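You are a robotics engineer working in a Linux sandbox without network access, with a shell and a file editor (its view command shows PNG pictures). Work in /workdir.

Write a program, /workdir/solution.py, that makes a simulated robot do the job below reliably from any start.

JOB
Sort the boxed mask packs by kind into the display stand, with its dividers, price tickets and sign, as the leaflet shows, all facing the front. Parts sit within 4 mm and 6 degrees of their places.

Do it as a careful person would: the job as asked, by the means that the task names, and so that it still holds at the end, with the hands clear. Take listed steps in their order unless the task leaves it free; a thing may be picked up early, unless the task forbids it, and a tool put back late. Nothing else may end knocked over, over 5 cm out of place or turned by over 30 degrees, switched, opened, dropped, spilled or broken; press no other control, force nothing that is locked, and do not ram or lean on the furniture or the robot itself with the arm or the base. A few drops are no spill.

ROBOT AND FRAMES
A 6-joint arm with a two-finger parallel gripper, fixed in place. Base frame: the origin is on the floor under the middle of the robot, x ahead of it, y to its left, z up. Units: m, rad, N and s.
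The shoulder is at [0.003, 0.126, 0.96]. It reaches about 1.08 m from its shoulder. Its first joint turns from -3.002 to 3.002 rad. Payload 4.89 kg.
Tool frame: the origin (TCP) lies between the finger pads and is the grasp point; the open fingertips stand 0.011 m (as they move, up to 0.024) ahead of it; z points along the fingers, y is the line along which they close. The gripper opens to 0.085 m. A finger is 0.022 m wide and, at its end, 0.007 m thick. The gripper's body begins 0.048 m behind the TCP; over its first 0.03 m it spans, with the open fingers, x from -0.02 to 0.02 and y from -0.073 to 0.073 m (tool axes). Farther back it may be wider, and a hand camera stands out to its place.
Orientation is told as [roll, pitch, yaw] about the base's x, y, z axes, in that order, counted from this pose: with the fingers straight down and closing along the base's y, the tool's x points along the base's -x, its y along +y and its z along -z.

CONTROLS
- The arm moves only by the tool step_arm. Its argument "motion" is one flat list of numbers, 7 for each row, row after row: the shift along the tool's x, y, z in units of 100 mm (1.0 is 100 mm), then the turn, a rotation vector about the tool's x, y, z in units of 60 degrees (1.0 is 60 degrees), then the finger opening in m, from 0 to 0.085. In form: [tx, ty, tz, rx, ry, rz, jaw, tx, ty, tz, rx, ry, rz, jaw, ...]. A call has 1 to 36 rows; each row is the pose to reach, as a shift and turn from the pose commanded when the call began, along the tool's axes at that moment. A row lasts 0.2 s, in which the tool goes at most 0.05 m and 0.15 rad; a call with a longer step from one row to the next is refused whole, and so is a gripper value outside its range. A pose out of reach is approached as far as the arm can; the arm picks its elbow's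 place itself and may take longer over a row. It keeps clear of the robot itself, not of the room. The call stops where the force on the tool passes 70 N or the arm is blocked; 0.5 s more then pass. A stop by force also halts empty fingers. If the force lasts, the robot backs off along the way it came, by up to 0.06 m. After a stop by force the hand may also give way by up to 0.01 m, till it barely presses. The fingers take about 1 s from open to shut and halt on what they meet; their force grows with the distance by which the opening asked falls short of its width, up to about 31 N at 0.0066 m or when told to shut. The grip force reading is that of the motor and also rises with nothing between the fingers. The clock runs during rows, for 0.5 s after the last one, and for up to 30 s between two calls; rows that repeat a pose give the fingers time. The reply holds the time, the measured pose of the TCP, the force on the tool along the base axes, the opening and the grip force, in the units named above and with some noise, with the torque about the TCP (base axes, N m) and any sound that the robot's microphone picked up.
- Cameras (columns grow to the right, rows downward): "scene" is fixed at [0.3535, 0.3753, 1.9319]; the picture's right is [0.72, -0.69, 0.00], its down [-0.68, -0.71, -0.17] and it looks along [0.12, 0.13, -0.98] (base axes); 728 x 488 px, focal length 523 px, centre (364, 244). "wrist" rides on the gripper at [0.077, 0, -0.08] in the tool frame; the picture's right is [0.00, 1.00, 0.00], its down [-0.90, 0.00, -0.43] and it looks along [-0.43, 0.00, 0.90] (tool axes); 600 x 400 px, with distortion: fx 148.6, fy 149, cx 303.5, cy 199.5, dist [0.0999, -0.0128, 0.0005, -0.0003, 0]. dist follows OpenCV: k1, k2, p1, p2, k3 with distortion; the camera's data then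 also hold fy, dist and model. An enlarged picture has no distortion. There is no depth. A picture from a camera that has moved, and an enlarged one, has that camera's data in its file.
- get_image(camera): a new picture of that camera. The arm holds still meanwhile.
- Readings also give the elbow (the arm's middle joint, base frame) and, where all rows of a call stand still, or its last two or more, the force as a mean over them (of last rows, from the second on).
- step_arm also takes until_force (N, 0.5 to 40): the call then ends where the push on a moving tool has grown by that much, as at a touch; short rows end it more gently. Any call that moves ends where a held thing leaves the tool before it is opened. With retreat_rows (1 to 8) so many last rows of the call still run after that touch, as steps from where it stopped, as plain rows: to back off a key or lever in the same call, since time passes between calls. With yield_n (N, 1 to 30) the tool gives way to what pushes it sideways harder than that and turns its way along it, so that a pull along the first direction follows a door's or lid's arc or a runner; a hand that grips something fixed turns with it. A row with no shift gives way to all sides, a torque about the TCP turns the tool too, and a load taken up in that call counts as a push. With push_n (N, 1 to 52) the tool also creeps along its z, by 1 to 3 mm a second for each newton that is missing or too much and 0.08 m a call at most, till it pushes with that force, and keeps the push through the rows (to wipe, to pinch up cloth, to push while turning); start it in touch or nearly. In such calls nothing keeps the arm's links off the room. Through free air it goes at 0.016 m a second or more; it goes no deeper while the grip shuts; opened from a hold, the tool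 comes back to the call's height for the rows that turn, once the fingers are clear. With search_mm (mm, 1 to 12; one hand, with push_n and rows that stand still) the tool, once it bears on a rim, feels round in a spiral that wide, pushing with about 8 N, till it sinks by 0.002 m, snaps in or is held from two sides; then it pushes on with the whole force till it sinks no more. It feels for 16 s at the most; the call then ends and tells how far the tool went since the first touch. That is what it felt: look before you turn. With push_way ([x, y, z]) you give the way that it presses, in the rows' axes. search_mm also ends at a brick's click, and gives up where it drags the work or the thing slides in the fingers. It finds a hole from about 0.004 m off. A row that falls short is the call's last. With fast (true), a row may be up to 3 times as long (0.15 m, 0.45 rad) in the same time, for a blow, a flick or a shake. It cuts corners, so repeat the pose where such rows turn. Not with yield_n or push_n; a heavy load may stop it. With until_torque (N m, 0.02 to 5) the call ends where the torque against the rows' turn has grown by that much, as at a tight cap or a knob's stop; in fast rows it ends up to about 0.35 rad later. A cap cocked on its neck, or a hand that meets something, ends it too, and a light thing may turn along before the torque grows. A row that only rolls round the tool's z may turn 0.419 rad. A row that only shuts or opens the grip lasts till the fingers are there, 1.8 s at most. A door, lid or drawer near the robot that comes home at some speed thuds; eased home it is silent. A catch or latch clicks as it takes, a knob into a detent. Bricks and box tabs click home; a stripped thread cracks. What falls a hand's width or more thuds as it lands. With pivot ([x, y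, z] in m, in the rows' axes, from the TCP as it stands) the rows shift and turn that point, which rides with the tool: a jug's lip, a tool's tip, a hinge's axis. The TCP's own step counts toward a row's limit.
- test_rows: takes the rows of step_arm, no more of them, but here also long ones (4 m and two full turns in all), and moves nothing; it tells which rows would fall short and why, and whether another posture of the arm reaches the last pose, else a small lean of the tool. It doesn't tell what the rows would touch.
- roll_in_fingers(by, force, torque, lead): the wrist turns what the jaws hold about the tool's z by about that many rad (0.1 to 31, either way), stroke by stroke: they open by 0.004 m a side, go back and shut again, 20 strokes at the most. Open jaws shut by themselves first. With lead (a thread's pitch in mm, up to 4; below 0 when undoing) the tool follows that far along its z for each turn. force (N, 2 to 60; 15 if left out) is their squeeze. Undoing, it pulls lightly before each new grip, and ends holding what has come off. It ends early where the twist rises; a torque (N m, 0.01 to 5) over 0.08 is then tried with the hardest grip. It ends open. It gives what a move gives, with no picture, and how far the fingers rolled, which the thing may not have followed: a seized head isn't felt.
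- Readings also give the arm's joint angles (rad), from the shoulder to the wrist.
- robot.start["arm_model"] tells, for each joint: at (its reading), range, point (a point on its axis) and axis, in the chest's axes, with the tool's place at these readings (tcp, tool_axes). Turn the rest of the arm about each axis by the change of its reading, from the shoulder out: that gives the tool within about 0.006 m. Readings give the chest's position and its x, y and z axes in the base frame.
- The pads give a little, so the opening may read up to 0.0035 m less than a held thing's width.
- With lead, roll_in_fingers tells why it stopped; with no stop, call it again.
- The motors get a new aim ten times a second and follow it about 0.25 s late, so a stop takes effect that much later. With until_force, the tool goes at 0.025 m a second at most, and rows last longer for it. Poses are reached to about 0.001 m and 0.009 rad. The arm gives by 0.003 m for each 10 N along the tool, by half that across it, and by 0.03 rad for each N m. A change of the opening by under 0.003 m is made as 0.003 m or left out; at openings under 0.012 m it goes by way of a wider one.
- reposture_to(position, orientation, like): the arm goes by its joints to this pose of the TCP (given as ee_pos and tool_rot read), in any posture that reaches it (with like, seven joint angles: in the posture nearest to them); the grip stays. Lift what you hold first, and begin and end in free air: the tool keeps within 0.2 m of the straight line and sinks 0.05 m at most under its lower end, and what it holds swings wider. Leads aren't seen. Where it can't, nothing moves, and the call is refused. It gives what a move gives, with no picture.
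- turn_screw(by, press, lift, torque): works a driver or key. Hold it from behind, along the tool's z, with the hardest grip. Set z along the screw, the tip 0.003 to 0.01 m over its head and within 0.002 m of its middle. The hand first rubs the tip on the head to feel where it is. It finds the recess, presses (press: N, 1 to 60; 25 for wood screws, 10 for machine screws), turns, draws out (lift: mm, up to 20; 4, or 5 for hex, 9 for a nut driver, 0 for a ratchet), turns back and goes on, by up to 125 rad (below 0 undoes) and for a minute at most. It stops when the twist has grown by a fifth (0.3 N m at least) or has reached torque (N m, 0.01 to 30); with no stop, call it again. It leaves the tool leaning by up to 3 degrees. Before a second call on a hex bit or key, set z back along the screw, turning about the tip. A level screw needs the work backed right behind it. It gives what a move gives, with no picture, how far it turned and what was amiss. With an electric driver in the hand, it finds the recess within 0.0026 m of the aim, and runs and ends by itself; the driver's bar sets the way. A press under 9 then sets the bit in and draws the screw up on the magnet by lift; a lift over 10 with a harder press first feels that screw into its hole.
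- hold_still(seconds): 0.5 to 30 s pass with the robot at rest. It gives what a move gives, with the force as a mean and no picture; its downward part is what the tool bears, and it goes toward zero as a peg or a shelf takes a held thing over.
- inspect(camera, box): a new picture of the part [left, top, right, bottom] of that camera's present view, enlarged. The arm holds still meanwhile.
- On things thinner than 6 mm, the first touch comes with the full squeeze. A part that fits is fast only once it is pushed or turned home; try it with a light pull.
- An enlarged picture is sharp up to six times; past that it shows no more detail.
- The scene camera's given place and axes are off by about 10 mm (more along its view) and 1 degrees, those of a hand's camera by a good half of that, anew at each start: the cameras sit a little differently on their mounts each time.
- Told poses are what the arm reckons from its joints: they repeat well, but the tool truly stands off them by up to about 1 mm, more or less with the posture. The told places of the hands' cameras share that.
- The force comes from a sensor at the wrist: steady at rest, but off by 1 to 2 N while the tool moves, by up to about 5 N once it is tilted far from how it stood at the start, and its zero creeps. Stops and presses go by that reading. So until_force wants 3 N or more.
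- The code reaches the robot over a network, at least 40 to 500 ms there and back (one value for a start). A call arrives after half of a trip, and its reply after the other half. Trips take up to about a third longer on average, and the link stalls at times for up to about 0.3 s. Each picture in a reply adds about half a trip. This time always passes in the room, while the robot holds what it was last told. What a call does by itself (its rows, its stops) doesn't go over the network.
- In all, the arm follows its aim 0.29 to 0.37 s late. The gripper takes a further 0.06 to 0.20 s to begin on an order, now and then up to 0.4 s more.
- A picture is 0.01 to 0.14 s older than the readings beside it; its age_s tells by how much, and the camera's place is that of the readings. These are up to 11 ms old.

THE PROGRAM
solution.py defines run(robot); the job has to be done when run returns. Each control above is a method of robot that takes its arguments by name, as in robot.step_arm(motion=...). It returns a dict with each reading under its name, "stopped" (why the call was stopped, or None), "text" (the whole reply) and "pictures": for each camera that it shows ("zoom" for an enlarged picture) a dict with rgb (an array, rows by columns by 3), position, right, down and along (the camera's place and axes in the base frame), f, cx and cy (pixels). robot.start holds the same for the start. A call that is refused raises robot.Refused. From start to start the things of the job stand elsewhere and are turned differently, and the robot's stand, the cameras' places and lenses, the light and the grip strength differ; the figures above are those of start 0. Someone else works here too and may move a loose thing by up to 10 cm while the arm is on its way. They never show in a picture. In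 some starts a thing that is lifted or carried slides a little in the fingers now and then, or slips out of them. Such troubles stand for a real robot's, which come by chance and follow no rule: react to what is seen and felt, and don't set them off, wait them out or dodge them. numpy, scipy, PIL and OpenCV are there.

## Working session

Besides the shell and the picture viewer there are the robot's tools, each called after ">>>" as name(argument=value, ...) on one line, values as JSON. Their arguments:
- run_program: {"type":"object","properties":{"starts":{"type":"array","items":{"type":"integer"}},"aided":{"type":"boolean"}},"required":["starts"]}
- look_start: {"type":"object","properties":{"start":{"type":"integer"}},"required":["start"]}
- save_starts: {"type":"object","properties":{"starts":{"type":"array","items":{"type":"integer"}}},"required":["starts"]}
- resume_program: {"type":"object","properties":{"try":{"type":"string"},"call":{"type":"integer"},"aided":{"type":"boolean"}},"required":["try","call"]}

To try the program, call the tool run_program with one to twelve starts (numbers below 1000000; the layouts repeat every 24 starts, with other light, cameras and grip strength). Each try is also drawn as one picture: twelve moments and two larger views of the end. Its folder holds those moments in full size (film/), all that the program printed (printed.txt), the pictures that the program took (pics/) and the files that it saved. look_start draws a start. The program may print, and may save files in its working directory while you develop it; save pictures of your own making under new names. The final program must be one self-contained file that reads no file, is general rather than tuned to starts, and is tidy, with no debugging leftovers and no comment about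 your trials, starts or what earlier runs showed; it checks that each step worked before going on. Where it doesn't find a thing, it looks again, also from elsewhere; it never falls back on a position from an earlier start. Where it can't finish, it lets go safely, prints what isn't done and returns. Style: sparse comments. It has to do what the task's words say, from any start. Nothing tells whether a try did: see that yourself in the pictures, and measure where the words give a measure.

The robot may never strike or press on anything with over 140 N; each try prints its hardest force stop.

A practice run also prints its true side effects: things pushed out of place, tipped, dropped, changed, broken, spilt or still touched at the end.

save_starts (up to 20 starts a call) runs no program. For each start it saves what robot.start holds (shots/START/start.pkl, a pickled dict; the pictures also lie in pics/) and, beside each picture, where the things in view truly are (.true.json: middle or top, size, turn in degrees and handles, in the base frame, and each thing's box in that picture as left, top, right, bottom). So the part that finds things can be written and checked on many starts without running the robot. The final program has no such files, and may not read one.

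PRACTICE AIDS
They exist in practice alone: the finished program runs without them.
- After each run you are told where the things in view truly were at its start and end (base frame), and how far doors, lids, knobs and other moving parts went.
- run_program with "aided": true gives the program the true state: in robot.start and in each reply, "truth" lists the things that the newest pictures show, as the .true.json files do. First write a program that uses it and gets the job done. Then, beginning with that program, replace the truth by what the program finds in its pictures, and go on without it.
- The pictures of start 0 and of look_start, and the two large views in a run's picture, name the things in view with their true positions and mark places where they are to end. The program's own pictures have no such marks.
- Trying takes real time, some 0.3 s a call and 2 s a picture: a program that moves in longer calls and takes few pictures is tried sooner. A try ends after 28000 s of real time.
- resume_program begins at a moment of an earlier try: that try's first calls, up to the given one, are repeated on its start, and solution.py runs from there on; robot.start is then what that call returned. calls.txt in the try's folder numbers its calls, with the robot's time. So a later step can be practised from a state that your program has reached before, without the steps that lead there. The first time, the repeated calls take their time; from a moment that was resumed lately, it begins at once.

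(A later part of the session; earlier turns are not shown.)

View /workdir/tmp/m0.png

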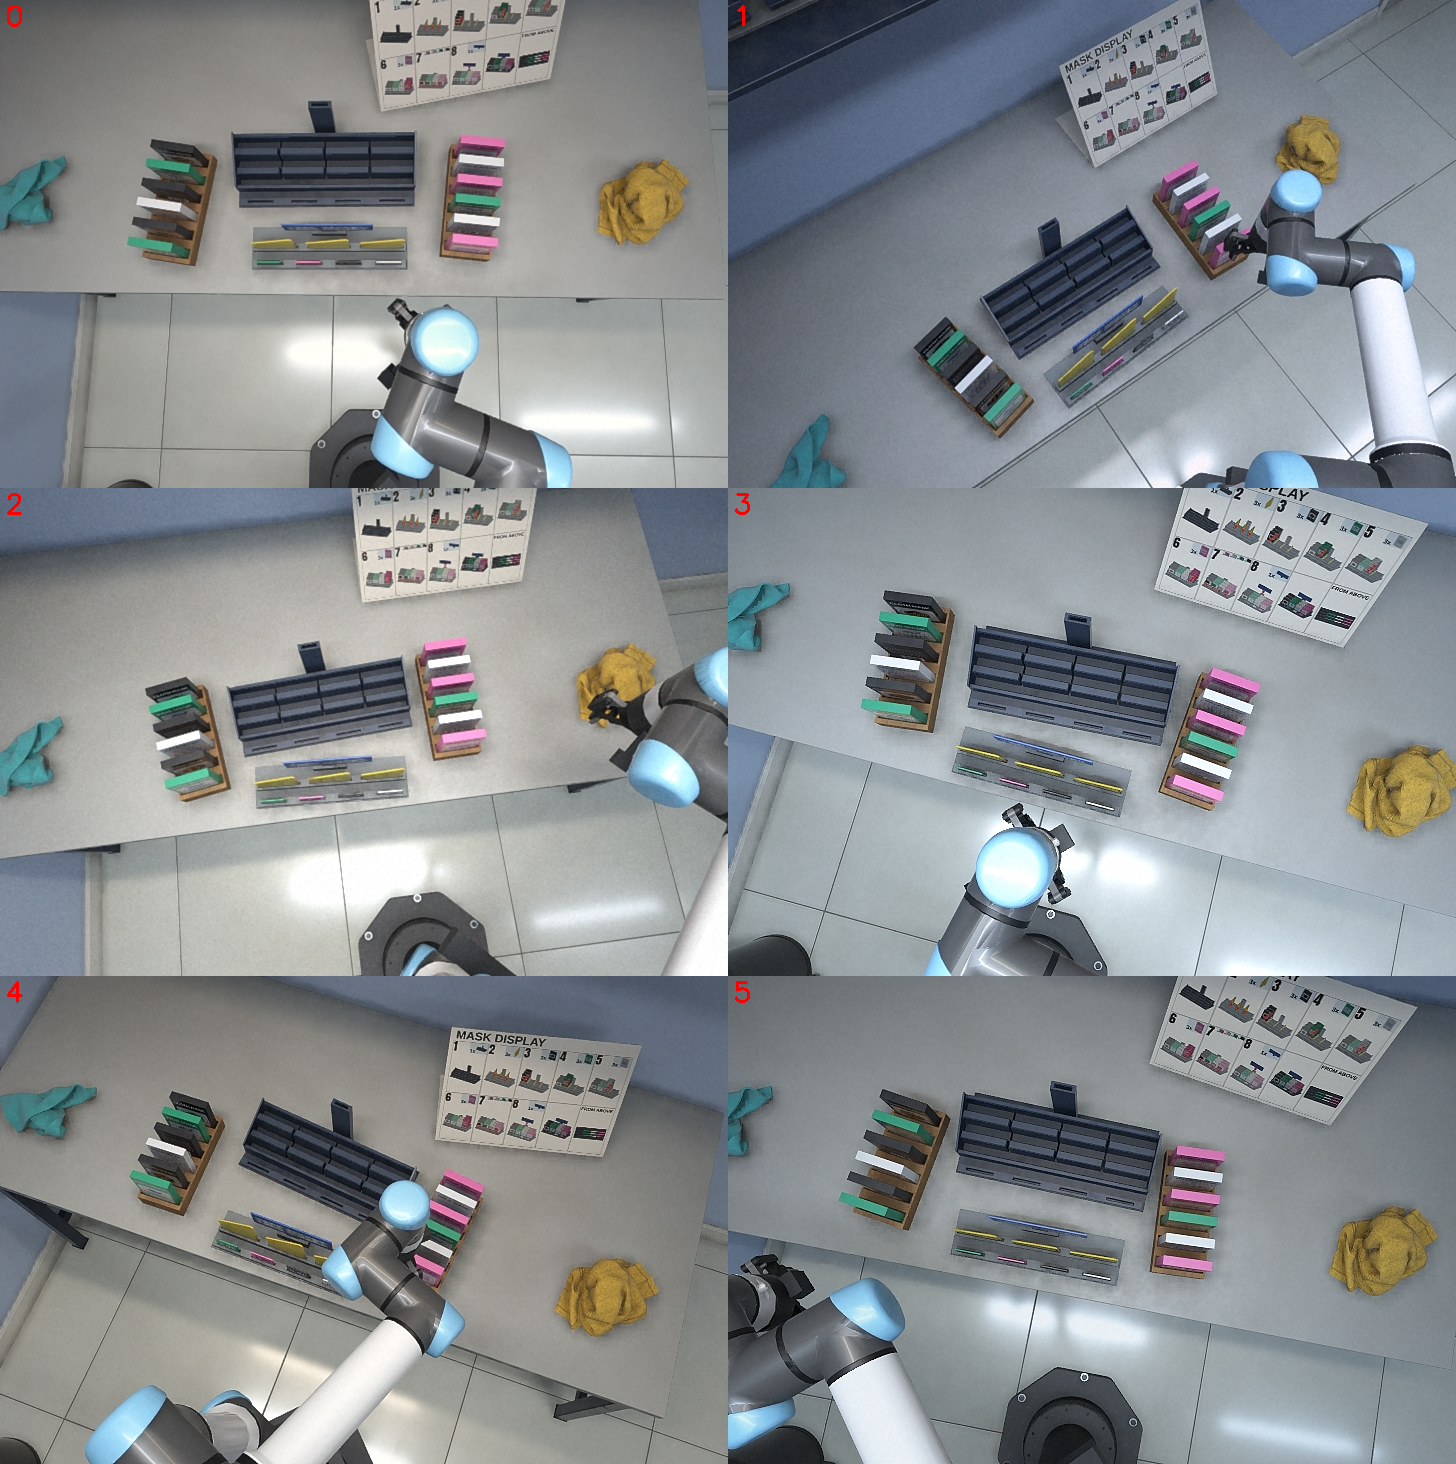

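View /workdir/tmp/m1.png

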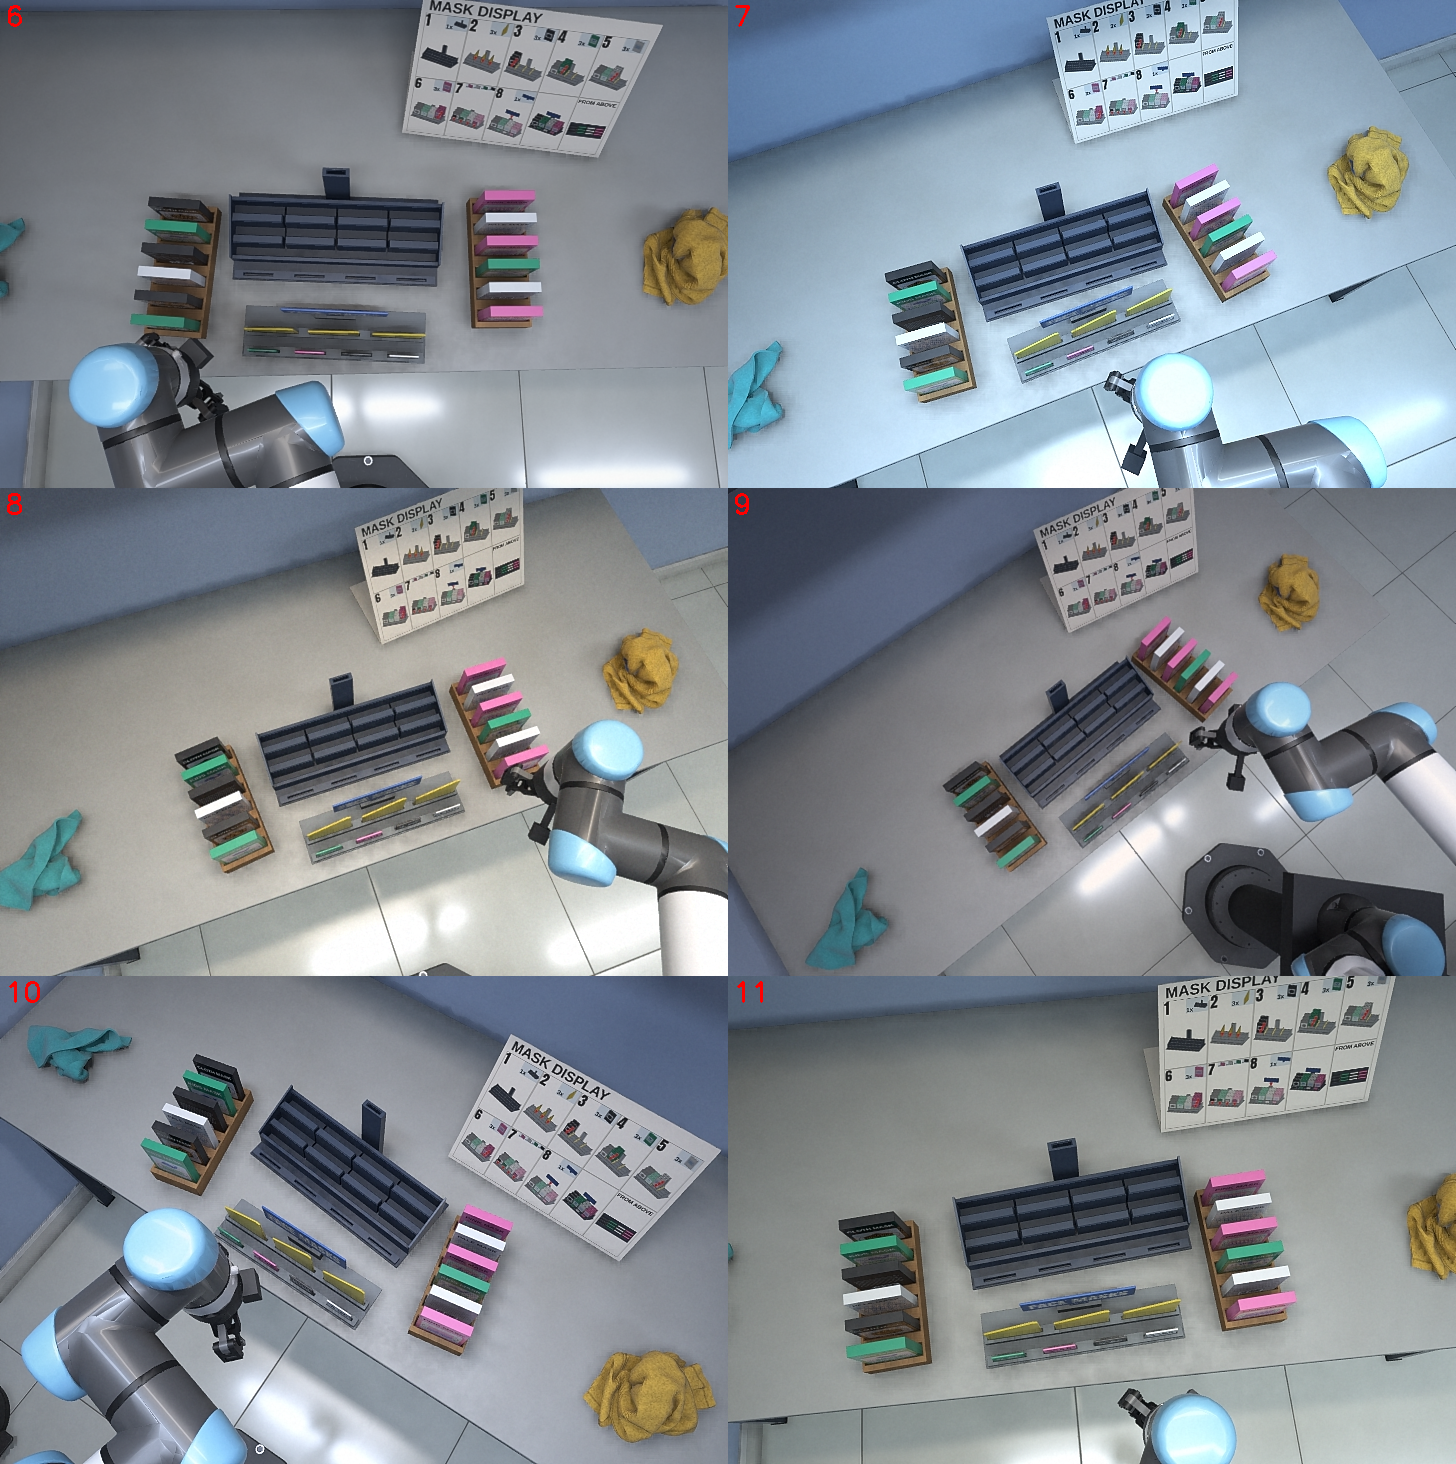

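View /workdir/tmp/m2.png

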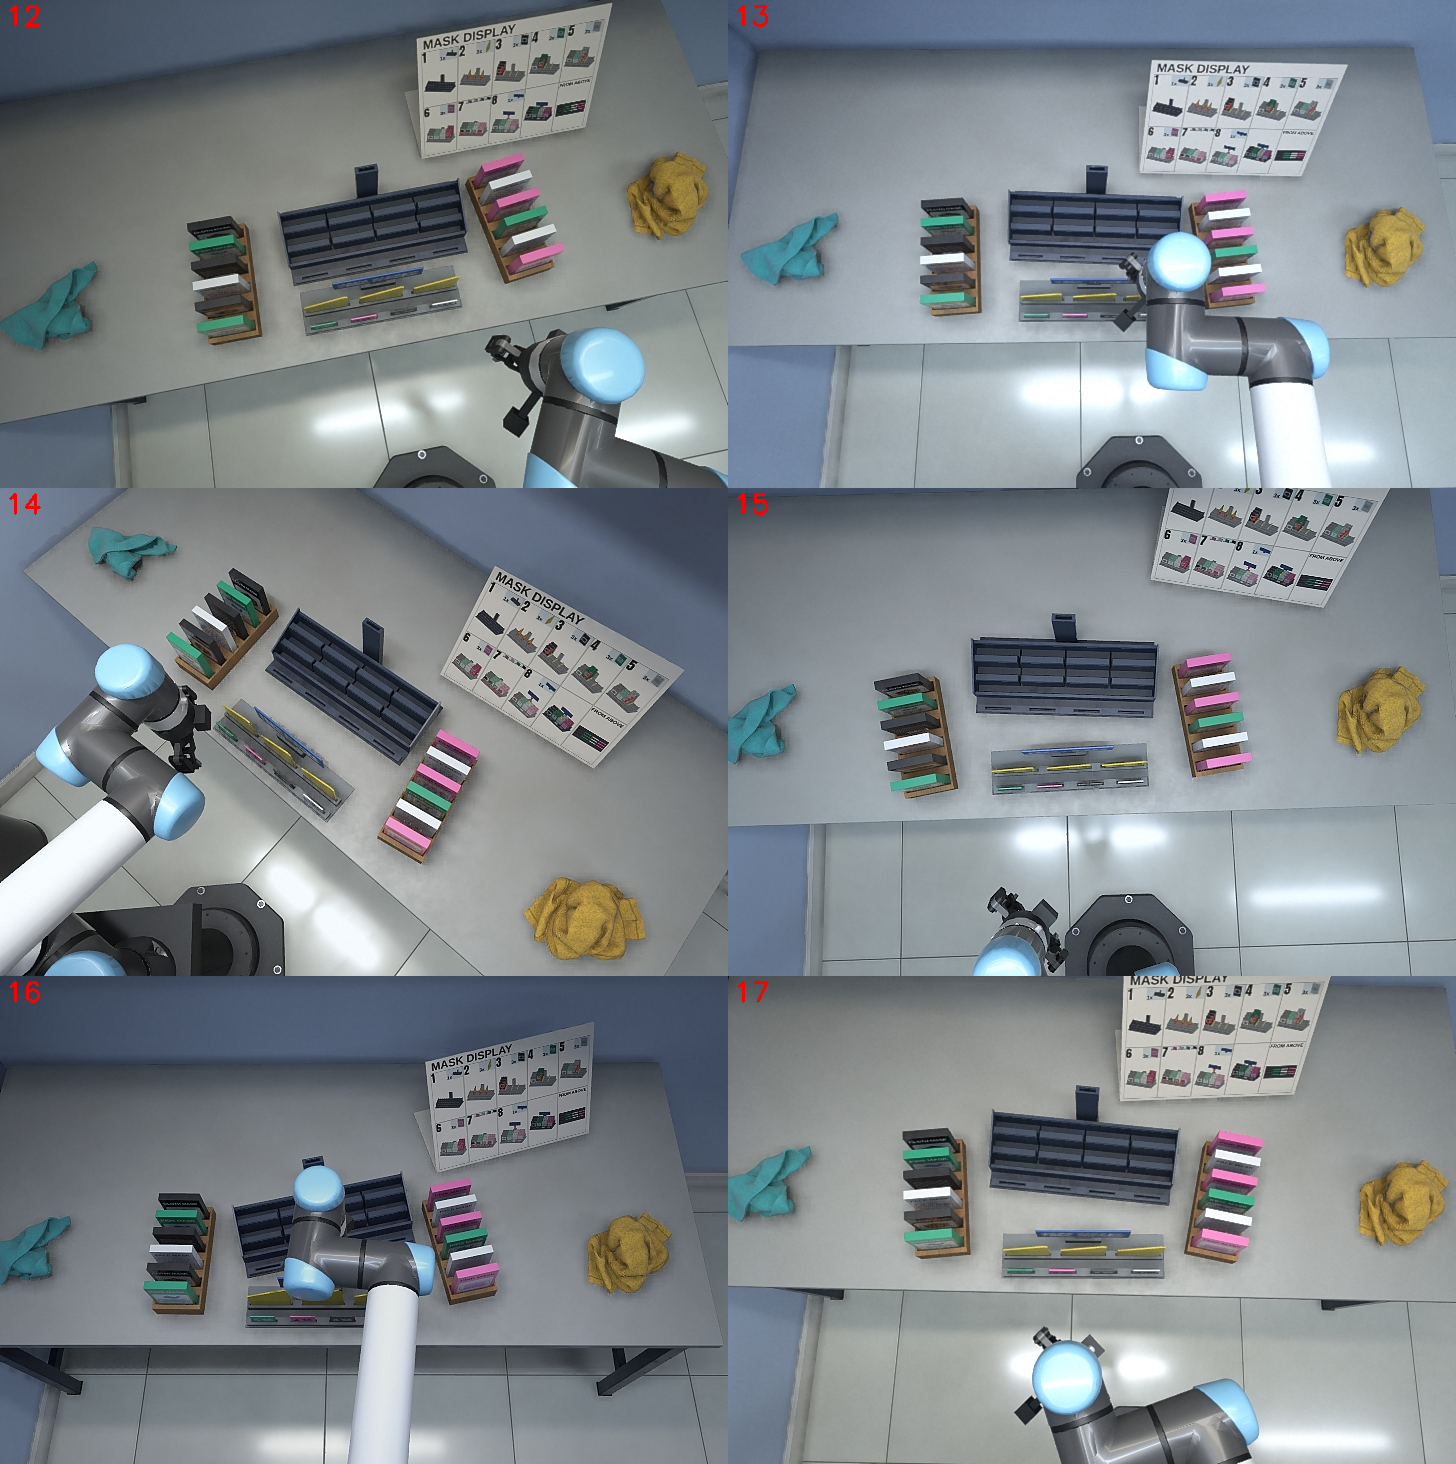

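View /workdir/tmp/m3.png

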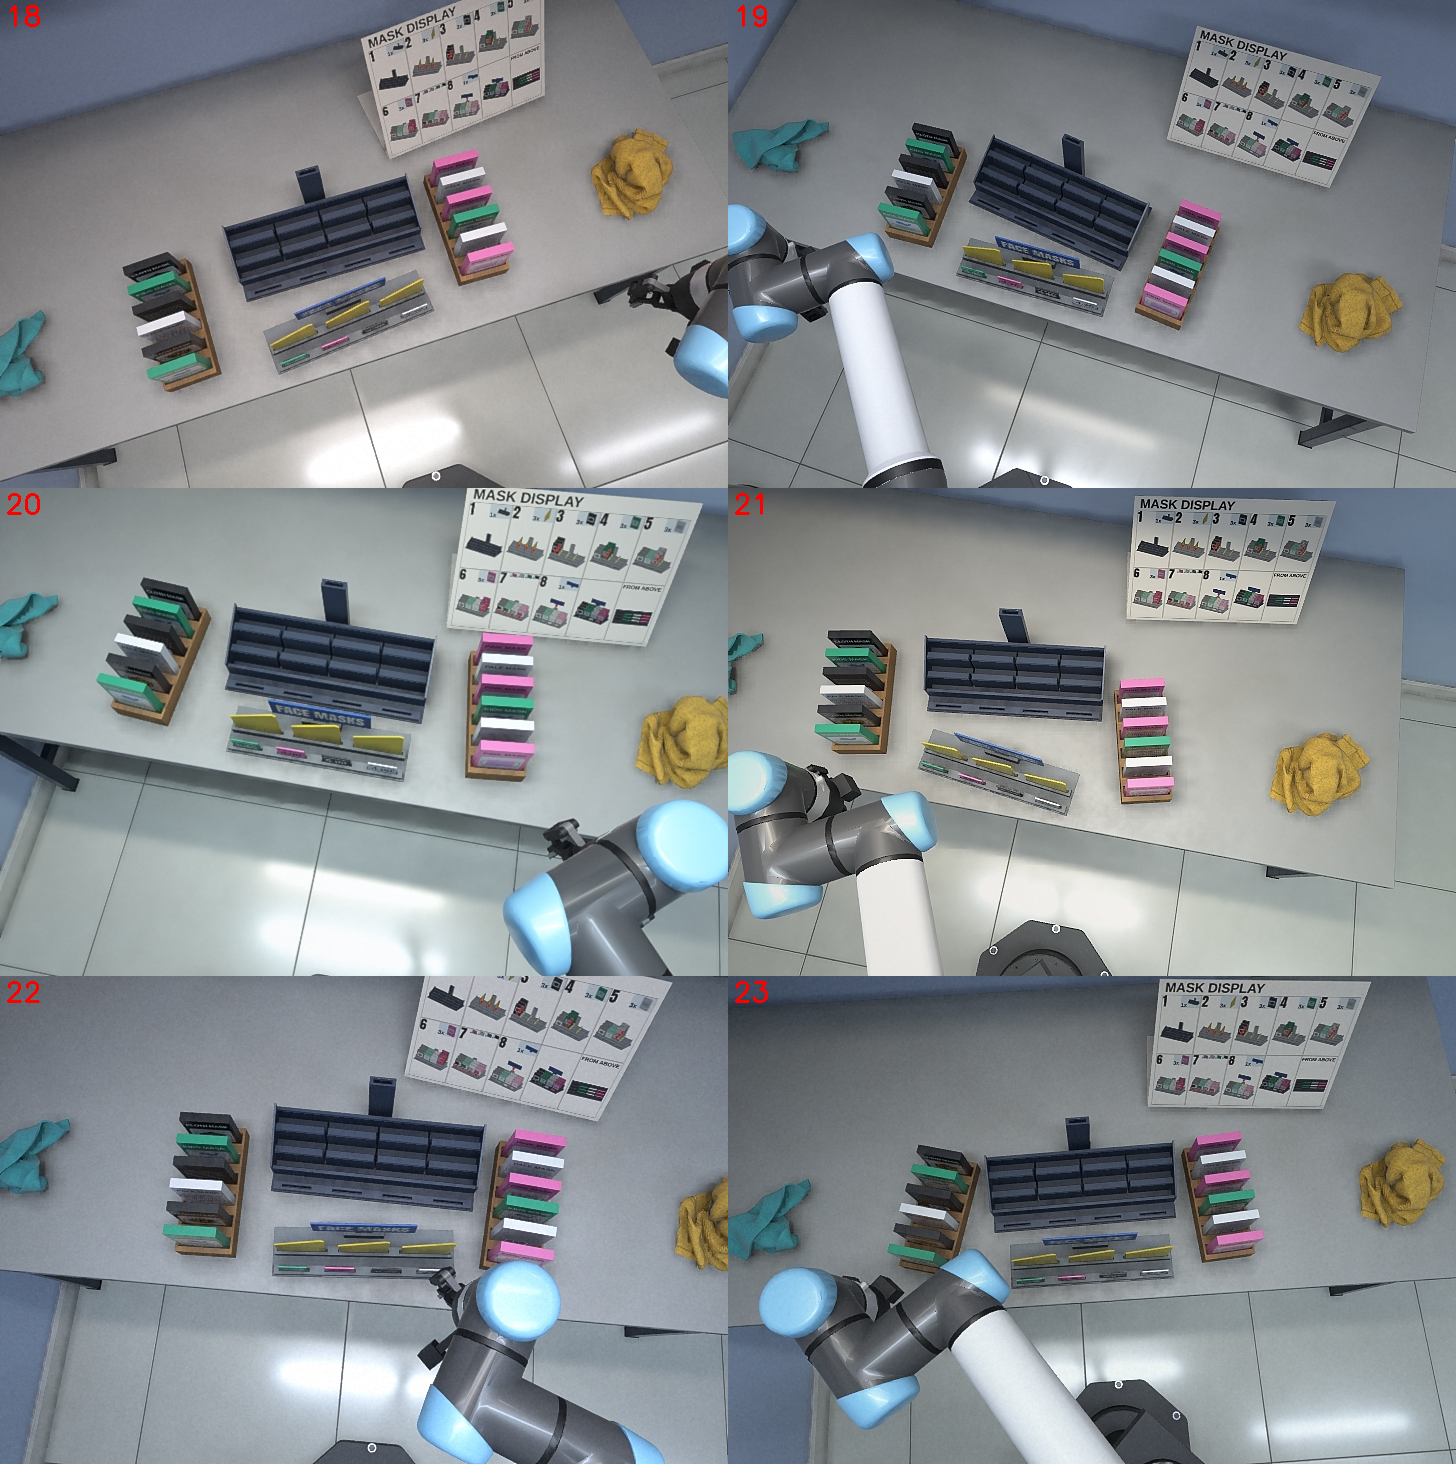

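```bash
cd /workdir; cat > tmp/tr.py <<'E'
import json,numpy as np
for s in range(24):
    t=json.load(open(f'shots/{s}/pics/000_scene.true.json'))['things']
    w=json.load(open(f'shots/{s}/pics/000_wrist.true.json'))['things']
    st=[x for x in t if 'stand' in x['name']]
    o=f"{s} n={len(t)},{len(w)} "
    if st: o+=f"stand {st[0]['centre']} {st[0]['yaw']} | "
    for x in t:
        if 'pack' in x['name']: o+=f"{x['name'].split()[1][:2]}{int(x['yaw'])} "
        if 'sign' in x['name']: o+=f"sign{x['centre']}{int(x['yaw'])} "
    o+=' | '+' '.join(f"{x['name'][:2]}{int(x['yaw'])}" for x in t if 'tick' in x['name'] or 'divi' in x['name'])
    print(o)
E
python3 tmp/tr.py; cat shots/0/pics/000_wrist.true.json | head -c 3000
```

```text
0 n=16,16 stand [0.536, 0.712, 0.835] -44.0 | sign[0.437, 0.598, 0.791]-44 ki-53 cl-53 pa-53 cl127 ki-53 cl-53 pi-51  | la-134 la-134 la-134 bl-44 gr-44 wh-44 pi-44
1 n=16,16 stand [0.521, 0.551, 0.835] -45.0 | sign[0.416, 0.441, 0.791]-42 ki-31 cl-31 pa-31 cl149 ki-31 cl-31 pi-47  | la-132 la-132 la-132 bl-42 gr-42 wh-42 pi-42
2 n=16,16 stand [0.382, 0.68, 0.835] -42.0 | sign[0.276, 0.573, 0.791]-48 ki-36 cl-36 pa-36 cl144 ki-36 cl-36 pi-44  | la-138 la-138 la-138 bl-48 gr-48 wh-48 pi-48
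3 n=16,16 stand [0.528, 0.602, 0.835] -42.0 | sign[0.408, 0.503, 0.791]-45 ki-38 cl-38 pa-38 cl142 ki-38 cl-38 pi-51  | la-135 la-135 la-135 bl-45 gr-45 wh-45 pi-45
4 n=16,16 stand [0.417, 0.641, 0.835] -52.0 | sign[0.266, 0.507, 0.791]-47 ki-44 cl-44 pa-44 cl136 ki-44 cl-44 pi-53  | la-137 la-137 la-137 bl-47 gr-47 wh-47 pi-47
5 n=16,16 stand [0.442, 0.671, 0.835] -46.0 | sign[0.317, 0.55, 0.791]-45 ki-53 cl-53 pa-53 cl127 ki-53 cl-53 pi-42  | la-135 la-135 la-135 bl-45 gr-45 wh-45 pi-45
6 n=16,16 stand [0.489, 0.58, 0.835] -48.0 | sign[0.377, 0.473, 0.791]-48 ki-50 cl-50 pa-50 cl130 ki-50 cl-50 pi-46  | la-138 la-138 la-138 bl-48 gr-48 wh-48 pi-48
7 n=16,16 stand [0.534, 0.624, 0.835] -48.0 | sign[0.435, 0.526, 0.791]-44 ki-49 cl-49 pa-49 cl131 ki-49 cl-49 pi-38  | la-134 la-134 la-134 bl-44 gr-44 wh-44 pi-44
8 n=16,16 stand [0.558, 0.585, 0.835] -46.0 | sign[0.458, 0.479, 0.791]-45 ki-39 cl-39 pa-39 cl141 ki-39 cl-39 pi-45  | la-135 la-135 la-135 bl-45 gr-45 wh-45 pi-45
9 n=16,16 stand [0.451, 0.678, 0.835] -42.0 | sign[0.343, 0.572, 0.791]-44 ki-45 cl-45 pa-45 cl135 ki-45 cl-45 pi-36  | la-134 la-134 la-134 bl-44 gr-44 wh-44 pi-44
10 n=16,16 stand [0.537, 0.635, 0.835] -52.0 | sign[0.421, 0.502, 0.791]-46 ki-35 cl-35 pa-35 cl145 ki-35 cl-35 pi-37  | la-136 la-136 la-136 bl-46 gr-46 wh-46 pi-46
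11 n=16,16 stand [0.585, 0.595, 0.835] -40.0 | sign[0.47, 0.488, 0.791]-42 ki-41 cl-41 pa-41 cl139 ki-41 cl-41 pi-42  | la-132 la-132 la-132 bl-42 gr-42 wh-42 pi-42
12 n=16,16 stand [0.535, 0.603, 0.835] -45.0 | sign[0.436, 0.526, 0.791]-46 ki-45 cl-45 pa-45 cl135 ki-45 cl-45 pi-38  | la-136 la-136 la-136 bl-46 gr-46 wh-46 pi-46
13 n=16,16 stand [0.463, 0.689, 0.835] -48.0 | sign[0.358, 0.589, 0.791]-46 ki-41 cl-41 pa-41 cl139 ki-41 cl-41 pi-39  | la-136 la-136 la-136 bl-46 gr-46 wh-46 pi-46
14 n=16,16 stand [0.523, 0.604, 0.835] -41.0 | sign[0.371, 0.469, 0.791]-44 ki-41 cl-41 pa-41 cl139 ki-41 cl-41 pi-35  | la-134 la-134 la-134 bl-44 gr-44 wh-44 pi-44
15 n=16,16 stand [0.488, 0.725, 0.835] -48.0 | sign[0.364, 0.598, 0.791]-44 ki-35 cl-35 pa-35 cl145 ki-35 cl-35 pi-37  | la-134 la-134 la-134 bl-44 gr-44 wh-44 pi-44
16 n=16,16 stand [0.538, 0.635, 0.835] -32.0 | sign[0.423, 0.515, 0.791]-45 ki-46 cl-46 pa-46 cl134 ki-46 cl-46 pi-32  | la-135 la-135 la-135 bl-45 gr-45 wh-45 pi-45
17 n=16,16 stand [0.441, 0.755, 0.835] -50.0 | sign[0.311, 0.618, 0.791]-44 ki-38 cl-38 pa-38 cl142 ki-38 cl-38 pi-56  | la-134 la-134 la-134 bl-44 gr-44 wh-44 pi-44
18 n=16,16 stand [0.505, 0.664, 0.835] -46.0 | sign[0.387, 0.559, 0.791]-40 ki-43 cl-43 pa-43 cl137 ki-43 cl-43 pi-47  | la-130 la-130 la-130 bl-40 gr-40 wh-40 pi-40
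19 n=16,16 stand [0.5, 0.654, 0.835] -53.0 | sign[0.391, 0.544, 0.791]-44 ki-42 cl-42 pa-42 cl138 ki-42 cl-42 pi-51  | la-134 la-134 la-134 bl-44 gr-44 wh-44 pi-44
20 n=16,16 stand [0.509, 0.684, 0.835] -46.0 | sign[0.423, 0.585, 0.791]-45 ki-50 cl-50 pa-50 cl130 ki-50 cl-50 pi-39  | la-135 la-135 la-135 bl-45 gr-45 wh-45 pi-45
21 n=16,16 stand [0.456, 0.685, 0.835] -38.0 | sign[0.329, 0.545, 0.791]-52 ki-34 cl-34 pa-34 cl146 ki-34 cl-34 pi-32  | la-142 la-142 la-142 bl-52 gr-52 wh-52 pi-52
22 n=16,16 stand [0.583, 0.662, 0.835] -46.0 | sign[0.461, 0.556, 0.791]-41 ki-43 cl-43 pa-43 cl137 ki-43 cl-43 pi-50  | la-131 la-131 la-131 bl-41 gr-41 wh-41 pi-41
23 n=16,16 stand [0.442, 0.546, 0.835] -44.0 | sign[0.352, 0.444, 0.791]-45 ki-60 cl-60 pa-60 cl120 ki-60 cl-60 pi-41  | la-135 la-135 la-135 bl-45 gr-45 wh-45 pi-45
{"time_s": 0.0, "things": [{"name": "mask display stand", "centre": [0.536, 0.712, 0.835], "size": [0.413, 0.182, 0.19], "yaw": -44.0, "tilt": 0, "foot_top_z": [0.74, 0.93], "box": [368, 117, 628, 310]}, {"name": "lane divider", "centre": [0.324, 0.654, 0.803], "size": [0.003, 0.095, 0.113], "yaw": -134.0, "tilt": 0, "foot_top_z": [0.747, 0.86], "box": [451, 93, 555, 149]}, {"name": "lane divider", "centre": [0.41, 0.57, 0.803], "size": [0.003, 0.095, 0.113], "yaw": -134.0, "tilt": 0, "foot_top_z": [0.747, 0.86], "box": [396, 150, 464, 197]}, {"name": "lane divider", "centre": [0.496, 0.486, 0.803], "size": [0.003, 0.095, 0.113], "yaw": -134.0, "tilt": 0, "foot_top_z": [0.747, 0.86], "box": [356, 188, 401, 234]}, {"name": "black price ticket", "centre": [0.415, 0.512, 0.769], "size": [0.056, 0.003, 0.044], "yaw": -44.0, "tilt": 0, "foot_top_z": [0.747, 0.791], "box": [377, 160, 409, 182]}, {"name": "green price ticket", "centre": [0.287, 0.638, 0.769], "size":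 [0.056, 0.003, 0.044], "yaw": -44.0, "tilt": 0, "foot_top_z": [0.747, 0.791], "box": [458, 80, 520, 114]}, {"name": "white price ticket", "centre": [0.48, 0.449, 0.769], "size": [0.056, 0.003, 0.044], "yaw": -44.0, "tilt": 0, "foot_top_z": [0.747, 0.791], "box": [348, 186, 371, 207]}, {"name": "pink price ticket", "centre": [0.351, 0.575, 0.769], "size": [0.056, 0.003, 0.044], "yaw": -44.0, "tilt": 0, "foot_top_z": [0.747, 0.791], "box": [412, 127, 457, 152]}, {"name": "mask sign", "centre": [0.437, 0.598, 0.791], "size": [0.2, 0.004, 0.085], "yaw": -44.0, "tilt": 0, "foot_top_z": [0.749, 0.834], "box": [392, 143, 521, 222]}, {"name": "boxed kids mask pack", "centre": [0.142, 0.817, 0.811], "size": [0.094, 0.018, 0.135], "yaw": -53.0, "tilt": 0, "foot_top_z": [0.744, 0.879]}, {"name": "boxed cloth mask pack", "centre": [0.177, 0.842, 0.811], "size": [0.094, 0.018, 0.135], "yaw": -53.0, "tilt": 0, "foot_top_z": [0.744, 0.879]}, {"name": "boxed pale mask pack", "centre": [0.211, 0.868, 0.811], "size": [0.094, 0.018, 0.135], "yaw": -53.0, "tilt": 0, "foot_top_z": [0.744, 0.879]}, {"name": "boxed cloth mask pack", "centre": [0.246, 0.894, 0.811], "size": [0.094, 0.018, 0.135], "yaw": 127.0, "tilt": 0, "foot_top_z": [0.744, 0.879]}, {"name": "boxed kids mask pack", "centre": [0.28, 0.919, 0.811], "size": [0.094, 0.018, 0.135], "yaw": -53.0, "tilt": 0, "foot_top_z": [0.744, 0.879]}, {"name": "boxed cloth mask pack", "centre": [0.315, 0.945, 0.811], "size": [0.094, 0.018, 0.135], "yaw": -53.0, "tilt": 0, "foot_top_z": [0.744, 0.879]}, {"name": "boxed pink mask pack", "centre": [0.629, 0.35, 0.811], "size": [0.094, 0.018, 0.135], "yaw": -51.0, "tilt": 0, "foot_top_z": [0.744, 0.879], "box": [303, 233, 341, 286]}]}
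```

```bash
cd /workdir; cat > tmp/lib0.py <<'E'
import numpy as np, cv2, pickle, time
from scipy.spatial.transform import Rotation as Rot
R0=np.diag([-1.,1.,-1.])
def rpy(r,p,y): return Rot.from_euler('xyz',[r,p,y]).as_matrix()@R0
class Arm:
    def __init__(s,robot):
        s.r=robot; s.last=robot.start
        s.p=np.array(robot.start['ee_pos']); s.R=rpy(*robot.start['tool_rot']); s.jaw=0.085
    def go(s,p,R=None,jaw=None,step=0.045,hold=0,**kw):
        R=s.R if R is None else R
        jaw=s.jaw if jaw is None else jaw
        d=s.R.T@(np.array(p)-s.p); w=Rot.from_matrix(s.R.T@R).as_rotvec()
        n=int(max(1,np.ceil(np.linalg.norm(d)/step),np.ceil(np.linalg.norm(w)/0.14)))
        rows=[]
        for i in list(range(1,n+1))+[n]*hold: rows+=list(d*i/n*10)+list(w*i/n/(np.pi/3))+[jaw]
        o=s.r.step_arm(motion=[float(x) for x in rows],**kw)
        s.p=np.array(p,float); s.R=R; s.jaw=jaw; s.last=o
        return o
def keep(name,pic):
    pickle.dump(pic,open(name+'.pkl','wb'))
E
cat tmp/lib0.py > solution.py; cat >> solution.py <<'E'
def run(robot):
    a=Arm(robot)
    print(robot.start.keys())
    t=time.time()
    o=robot.inspect(camera='scene',box=[430,20,600,170]); print(o['text']); print({k:{a:(b if a!='rgb' else b.shape) for a,b in v.items()} for k,v in o['pictures'].items()})
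    o=robot.inspect(camera='scene',box=[220,80,430,290]);
    o=a.go([0.45,0.45,1.1],rpy(0,0,np.pi/4)); print(o['text']); print(o.keys(), o['pictures'].keys())
    o=robot.get_image(camera='wrist'); print(o['text'])
    o=a.go([0.68,0.5,1.1],rpy(0,-0.5,np.pi/4)); print(o['text'])
    o=robot.get_image(camera='wrist'); print(o['text'])
    o=robot.inspect(camera='wrist',box=[200,100,400,240]); print(o['text']); print({k:{a:(b if a!='rgb' else b.shape) for a,b in v.items()} for k,v in o['pictures'].items()})
    print(o.get('truth'))
E
```

```text
(no output)
```

>>> run_program(starts=[1], aided=true)

```text
start 1: the program ran to its end; ended at 8 s after 7 calls; force stops 0; side effects: none; picture: runs/004_start1/film.png
truly, at the start (base frame, m): mask display stand middle [0.521, 0.551, 0.835], turned -45.0 degrees; lane divider middle [0.301, 0.493, 0.803], turned -132.0 degrees; lane divider middle [0.39, 0.413, 0.803], turned -132.0 degrees; lane divider middle [0.48, 0.333, 0.803], turned -132.0 degrees; black price ticket middle [0.399, 0.354, 0.769], turned -42.0 degrees; green price ticket middle [0.264, 0.474, 0.769], turned -42.0 degrees; white price ticket middle [0.466, 0.295, 0.769], turned -42.0 degrees; pink price ticket middle [0.331, 0.414, 0.769], turned -42.0 degrees; mask sign middle [0.416, 0.441, 0.791], turned -42.0 degrees; boxed kids mask pack middle [0.189, 0.623, 0.811], turned -31.0 degrees; boxed cloth mask pack middle [0.211, 0.66, 0.811], turned -31.0 degrees; boxed pale mask pack middle [0.233, 0.696, 0.811], turned -31.0 degrees; boxed cloth mask pack middle [0.255, 0.733, 0.811], turned 149.0 degrees; boxed kids mask pack middle [0.278, 0.77, 0.811], turned -31.0 degrees; boxed cloth mask pack middle [0.3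, 0.807, 0.811], turned -31.0 degrees; boxed pink mask pack middle [0.647, 0.189, 0.811], turned -47.0 degrees
truly, at the end (base frame, m): mask display stand middle [0.521, 0.551, 0.835], turned -45.0 degrees; lane divider middle [0.301, 0.493, 0.803], turned -132.0 degrees; lane divider middle [0.39, 0.413, 0.803], turned -132.0 degrees; lane divider middle [0.48, 0.333, 0.803], turned -132.0 degrees; black price ticket middle [0.399, 0.354, 0.769], turned -42.0 degrees; green price ticket middle [0.264, 0.474, 0.769], turned -42.0 degrees; white price ticket middle [0.466, 0.295, 0.769], turned -42.0 degrees; pink price ticket middle [0.331, 0.414, 0.769], turned -42.0 degrees; mask sign middle [0.416, 0.441, 0.791], turned -42.0 degrees; boxed kids mask pack middle [0.189, 0.623, 0.811], turned -31.0 degrees; boxed cloth mask pack middle [0.211, 0.66, 0.811], turned -31.0 degrees; boxed pale mask pack middle [0.233, 0.696, 0.811], turned -31.0 degrees; boxed cloth mask pack middle [0.255, 0.733, 0.811], turned 149.0 degrees; boxed kids mask pack middle [0.278, 0.77, 0.811], turned -31.0 degrees; boxed cloth mask pack middle [0.3, 0.807, 0.811], turned -31.0 degrees; boxed pink mask pack middle [0.647, 0.189, 0.811], turned -47.0 degrees
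0.5739,  0.5709, -0.5871]), 'f': 433.6, 'cx': 308.8, 'cy': 278.7, 'age_s': 0.038, 'rgb': (396, 600, 3)}}
[{'name': 'mask display stand', 'centre': [0.521, 0.551, 0.835], 'size': [0.413, 0.182, 0.19], 'yaw': -45.0, 'tilt': 0, 'foot_top_z': [0.74, 0.93]}, {'name': 'lane divider', 'centre': [0.301, 0.493, 0.803], 'size': [0.003, 0.095, 0.113], 'yaw': -132.0, 'tilt': 0, 'foot_top_z': [0.747, 0.86]}, {'name': 'lane divider', 'centre': [0.39, 0.413, 0.803], 'size': [0.003, 0.095, 0.113], 'yaw': -132.0, 'tilt': 0, 'foot_top_z': [0.747, 0.86]}, {'name': 'lane divider', 'centre': [0.48, 0.333, 0.803], 'size': [0.003, 0.095, 0.113], 'yaw': -132.0, 'tilt': 0, 'foot_top_z': [0.747, 0.86]}, {'name': 'black price ticket', 'centre': [0.399, 0.354, 0.769], 'size': [0.056, 0.003, 0.044], 'yaw': -42.0, 'tilt': 0, 'foot_top_z': [0.747, 0.791]}, {'name': 'green price ticket', 'centre': [0.264, 0.474, 0.769], 'size': [0.056, 0.003, 0.044], 'yaw': -42.0, 'tilt': 0, 'foot_top_z': [0.747, 0.791]}, {'name': 'white price ticket', 'centre': [0.466, 0.295, 0.769], 'size': [0.056, 0.003, 0.044], 'yaw': -42.0, 'tilt': 0, 'foot_top_z': [0.747, 0.791]}, {'name': 'pink price ticket', 'centre': [0.331, 0.414, 0.769], 'size': [0.056, 0.003, 0.044], 'yaw': -42.0, 'tilt': 0, 'foot_top_z': [0.747, 0.791]}, {'name': 'mask sign', 'centre': [0.416, 0.441, 0.791], 'size': [0.2, 0.004, 0.085], 'yaw': -42.0, 'tilt': 0, 'foot_top_z': [0.749, 0.834]}, {'name': 'boxed kids mask pack', 'centre': [0.189, 0.623, 0.811], 'size': [0.094, 0.018, 0.135], 'yaw': -31.0, 'tilt': 0, 'foot_top_z': [0.744, 0.879]}, {'name': 'boxed cloth mask pack', 'centre': [0.211, 0.66, 0.811], 'size': [0.094, 0.018, 0.135], 'yaw': -31.0, 'tilt': 0, 'foot_top_z': [0.744, 0.879]}, {'name': 'boxed pale mask pack', 'centre': [0.233, 0.696, 0.811],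 'size': [0.094, 0.018, 0.135], 'yaw': -31.0, 'tilt': 0, 'foot_top_z': [0.744, 0.879]}, {'name': 'boxed cloth mask pack', 'centre': [0.255, 0.733, 0.811], 'size': [0.094, 0.018, 0.135], 'yaw': 149.0, 'tilt': 0, 'foot_top_z': [0.744, 0.879]}, {'name': 'boxed kids mask pack', 'centre': [0.278, 0.77, 0.811], 'size': [0.094, 0.018, 0.135], 'yaw': -31.0, 'tilt': 0, 'foot_top_z': [0.744, 0.879]}, {'name': 'boxed cloth mask pack', 'centre': [0.3, 0.807, 0.811], 'size': [0.094, 0.018, 0.135], 'yaw': -31.0, 'tilt': 0, 'foot_top_z': [0.744, 0.879]}, {'name': 'boxed pink mask pack', 'centre': [0.647, 0.189, 0.811], 'size': [0.094, 0.018, 0.135], 'yaw': -47.0, 'tilt': 0, 'foot_top_z': [0.744, 0.879]}]
```

```bash
cd /workdir/runs/004_start1; ls -R . | head -60; cat calls.txt; head -c 3500 printed.txt
```

```text
.:
calls.txt
film
film.png
pics
printed.txt
solution.py

./film:
00_0s.png
01_0s.png
02_0s.png
03_7s.png
04_7s.png
05_7s.png
06_7s.png
07_7s.png
08_7s.png
09_8s.png
10_8s.png
11_8s.png

./pics:
000_scene.json
000_scene.png
000_wrist.json
000_wrist.png
001_zoom.json
001_zoom.png
002_zoom.json
002_zoom.png
004_wrist.json
004_wrist.png
007_wrist.json
007_wrist.png
008_zoom.json
008_zoom.png
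1 0.3 s inspect
2 1.0 s inspect
3 3.7 s step_arm
4 4.2 s get_image
5 6.8 s step_arm
6 7.2 s get_image
7 7.9 s inspect
dict_keys(['stopped', 'text', 'time_s', 'ee_pos', 'tool_rot', 'contact_force', 'torque', 'gripper_width', 'gripper_force', 'joint angles', 'elbow', 'chest position', 'chest axes', 'truth', 'pictures', 'arm_model'])
3.25 times; it has an f, cx and cy of its own
{'zoom': {'position': array([-0.0335,  0.3982,  2.2485]), 'right': array([ 0.1983, -0.9802,  0.    ]), 'down': array([-0.8976, -0.1816, -0.4017]), 'along': array([ 0.3937,  0.0796, -0.9158]), 'f': 2116.5, 'cx': -127.3, 'cy': 728.7, 'age_s': 0.022, 'rgb': (488, 728, 3)}}
time_s: 3.7
ee_pos: [0.4497, 0.4505, 1.0994]
tool_rot: [0.0, -0.002, 0.782]
contact_force: [0.4, -0.4, -0.3]
torque: [0.06, 0.06, -0.01]
gripper_width: 0.0852
gripper_force: 0.1
joint angles: [0.63, 0.211, 0.0, 1.445, 1.66, 1.571, -0.15]
elbow: [0.1282, 0.058, 1.3748]
joints allow a turn about the tool's z of: [3.142, -2.793]
chest position: [0.0001, -0.0001, 0.96]
chest axes: [[1.0, 0.0001, 0.0], [-0.0001, 1.0, 0.0], [0.0, 0.0, 1.0]]
dict_keys(['stopped', 'text', 'time_s', 'ee_pos', 'tool_rot', 'contact_force', 'torque', 'gripper_width', 'gripper_force', 'joint angles', 'elbow', "joints allow a turn about the tool's z of", 'chest position', 'chest axes', 'truth', 'pictures']) dict_keys([])
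taken
time_s: 6.8
ee_pos: [0.6803, 0.4994, 1.0992]
tool_rot: [0.0, -0.495, 0.783]
contact_force: [0.8, 0.5, 0.8]
torque: [-0.13, 0.12, -0.02]
gripper_width: 0.0852
gripper_force: 0.2
joint angles: [0.463, 0.475, 0.0, 1.279, 2.229, 1.419, -0.284]
elbow: [0.2308, 0.093, 1.338]
joints allow a turn about the tool's z of: [3.316, -2.618]
chest position: [0.0001, -0.0001, 0.96]
chest axes: [[1.0, -0.0001, 0.0], [0.0001, 1.0, 0.0], [0.0, 0.0, 1.0]]
taken
2.92 times; it has an f, cx and cy of its own
{'zoom': {'position': array([0.6043, 0.4256, 1.1323]), 'right': array([-7.052e-01,  7.090e-01,  3.000e-04]), 'down': array([0.4165, 0.4139, 0.8096]), 'along': array([ 0.5739,  0.5709, -0.5871]), 'f': 433.6, 'cx': 308.8, 'cy': 278.7, 'age_s': 0.038, 'rgb': (396, 600, 3)}}
[{'name': 'mask display stand', 'centre': [0.521, 0.551, 0.835], 'size': [0.413, 0.182, 0.19], 'yaw': -45.0, 'tilt': 0, 'foot_top_z': [0.74, 0.93]}, {'name': 'lane divider', 'centre': [0.301, 0.493, 0.803], 'size': [0.003, 0.095, 0.113], 'yaw': -132.0, 'tilt': 0, 'foot_top_z': [0.747, 0.86]}, {'name': 'lane divider', 'centre': [0.39, 0.413, 0.803], 'size': [0.003, 0.095, 0.113], 'yaw': -132.0, 'tilt': 0, 'foot_top_z': [0.747, 0.86]}, {'name': 'lane divider', 'centre': [0.48, 0.333, 0.803], 'size': [0.003, 0.095, 0.113], 'yaw': -132.0, 'tilt': 0, 'foot_top_z': [0.747, 0.86]}, {'name': 'black price ticket', 'centre': [0.399, 0.354, 0.769], 'size': [0.056, 0.003, 0.044], 'yaw': -42.0, 'tilt': 0, 'foot_top_z': [0.747, 0.791]}, {'name': 'green price ticket', 'centre': [0.264, 0.474, 0.769], 'size': [0.056, 0.003, 0.044], 'yaw': -42.0, 'tilt': 0, 'foot_top_z': [0.747, 0.791]}, {'name': 'white price ticket', 'centre': [0.466, 0.295, 0.769], 'size': [0.056, 0.003, 0.044], 'yaw': -42.0, 'tilt': 0, 'foot_top_z': [0.747, 0.791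]}, {'name': 'pink price ticket', 'centre': [0.331, 0.414, 0.769], 'size': [0.056, 0.003, 0.044], 'yaw': -42.0, 'tilt': 0, 'foot_top_z': [0.747, 0.791]}, {'name': 'mask sign', 'centre': [0.416, 0.441, 0.791], 'size': [0.2, 0.004, 0.085], 'yaw': -42.0, 'tilt': 0, 'foot_top_z': [0.749, 0.834]}, {'name': 'boxed kids mask pack', 'centre': [0.189, 0.623, 0.811], 'size': [0.094, 0.018, 0.135], 'yaw': -31.0, 'tilt': 0, 'foot_top_z': [0.744, 0.879]}, {'name': 'boxed clot
```

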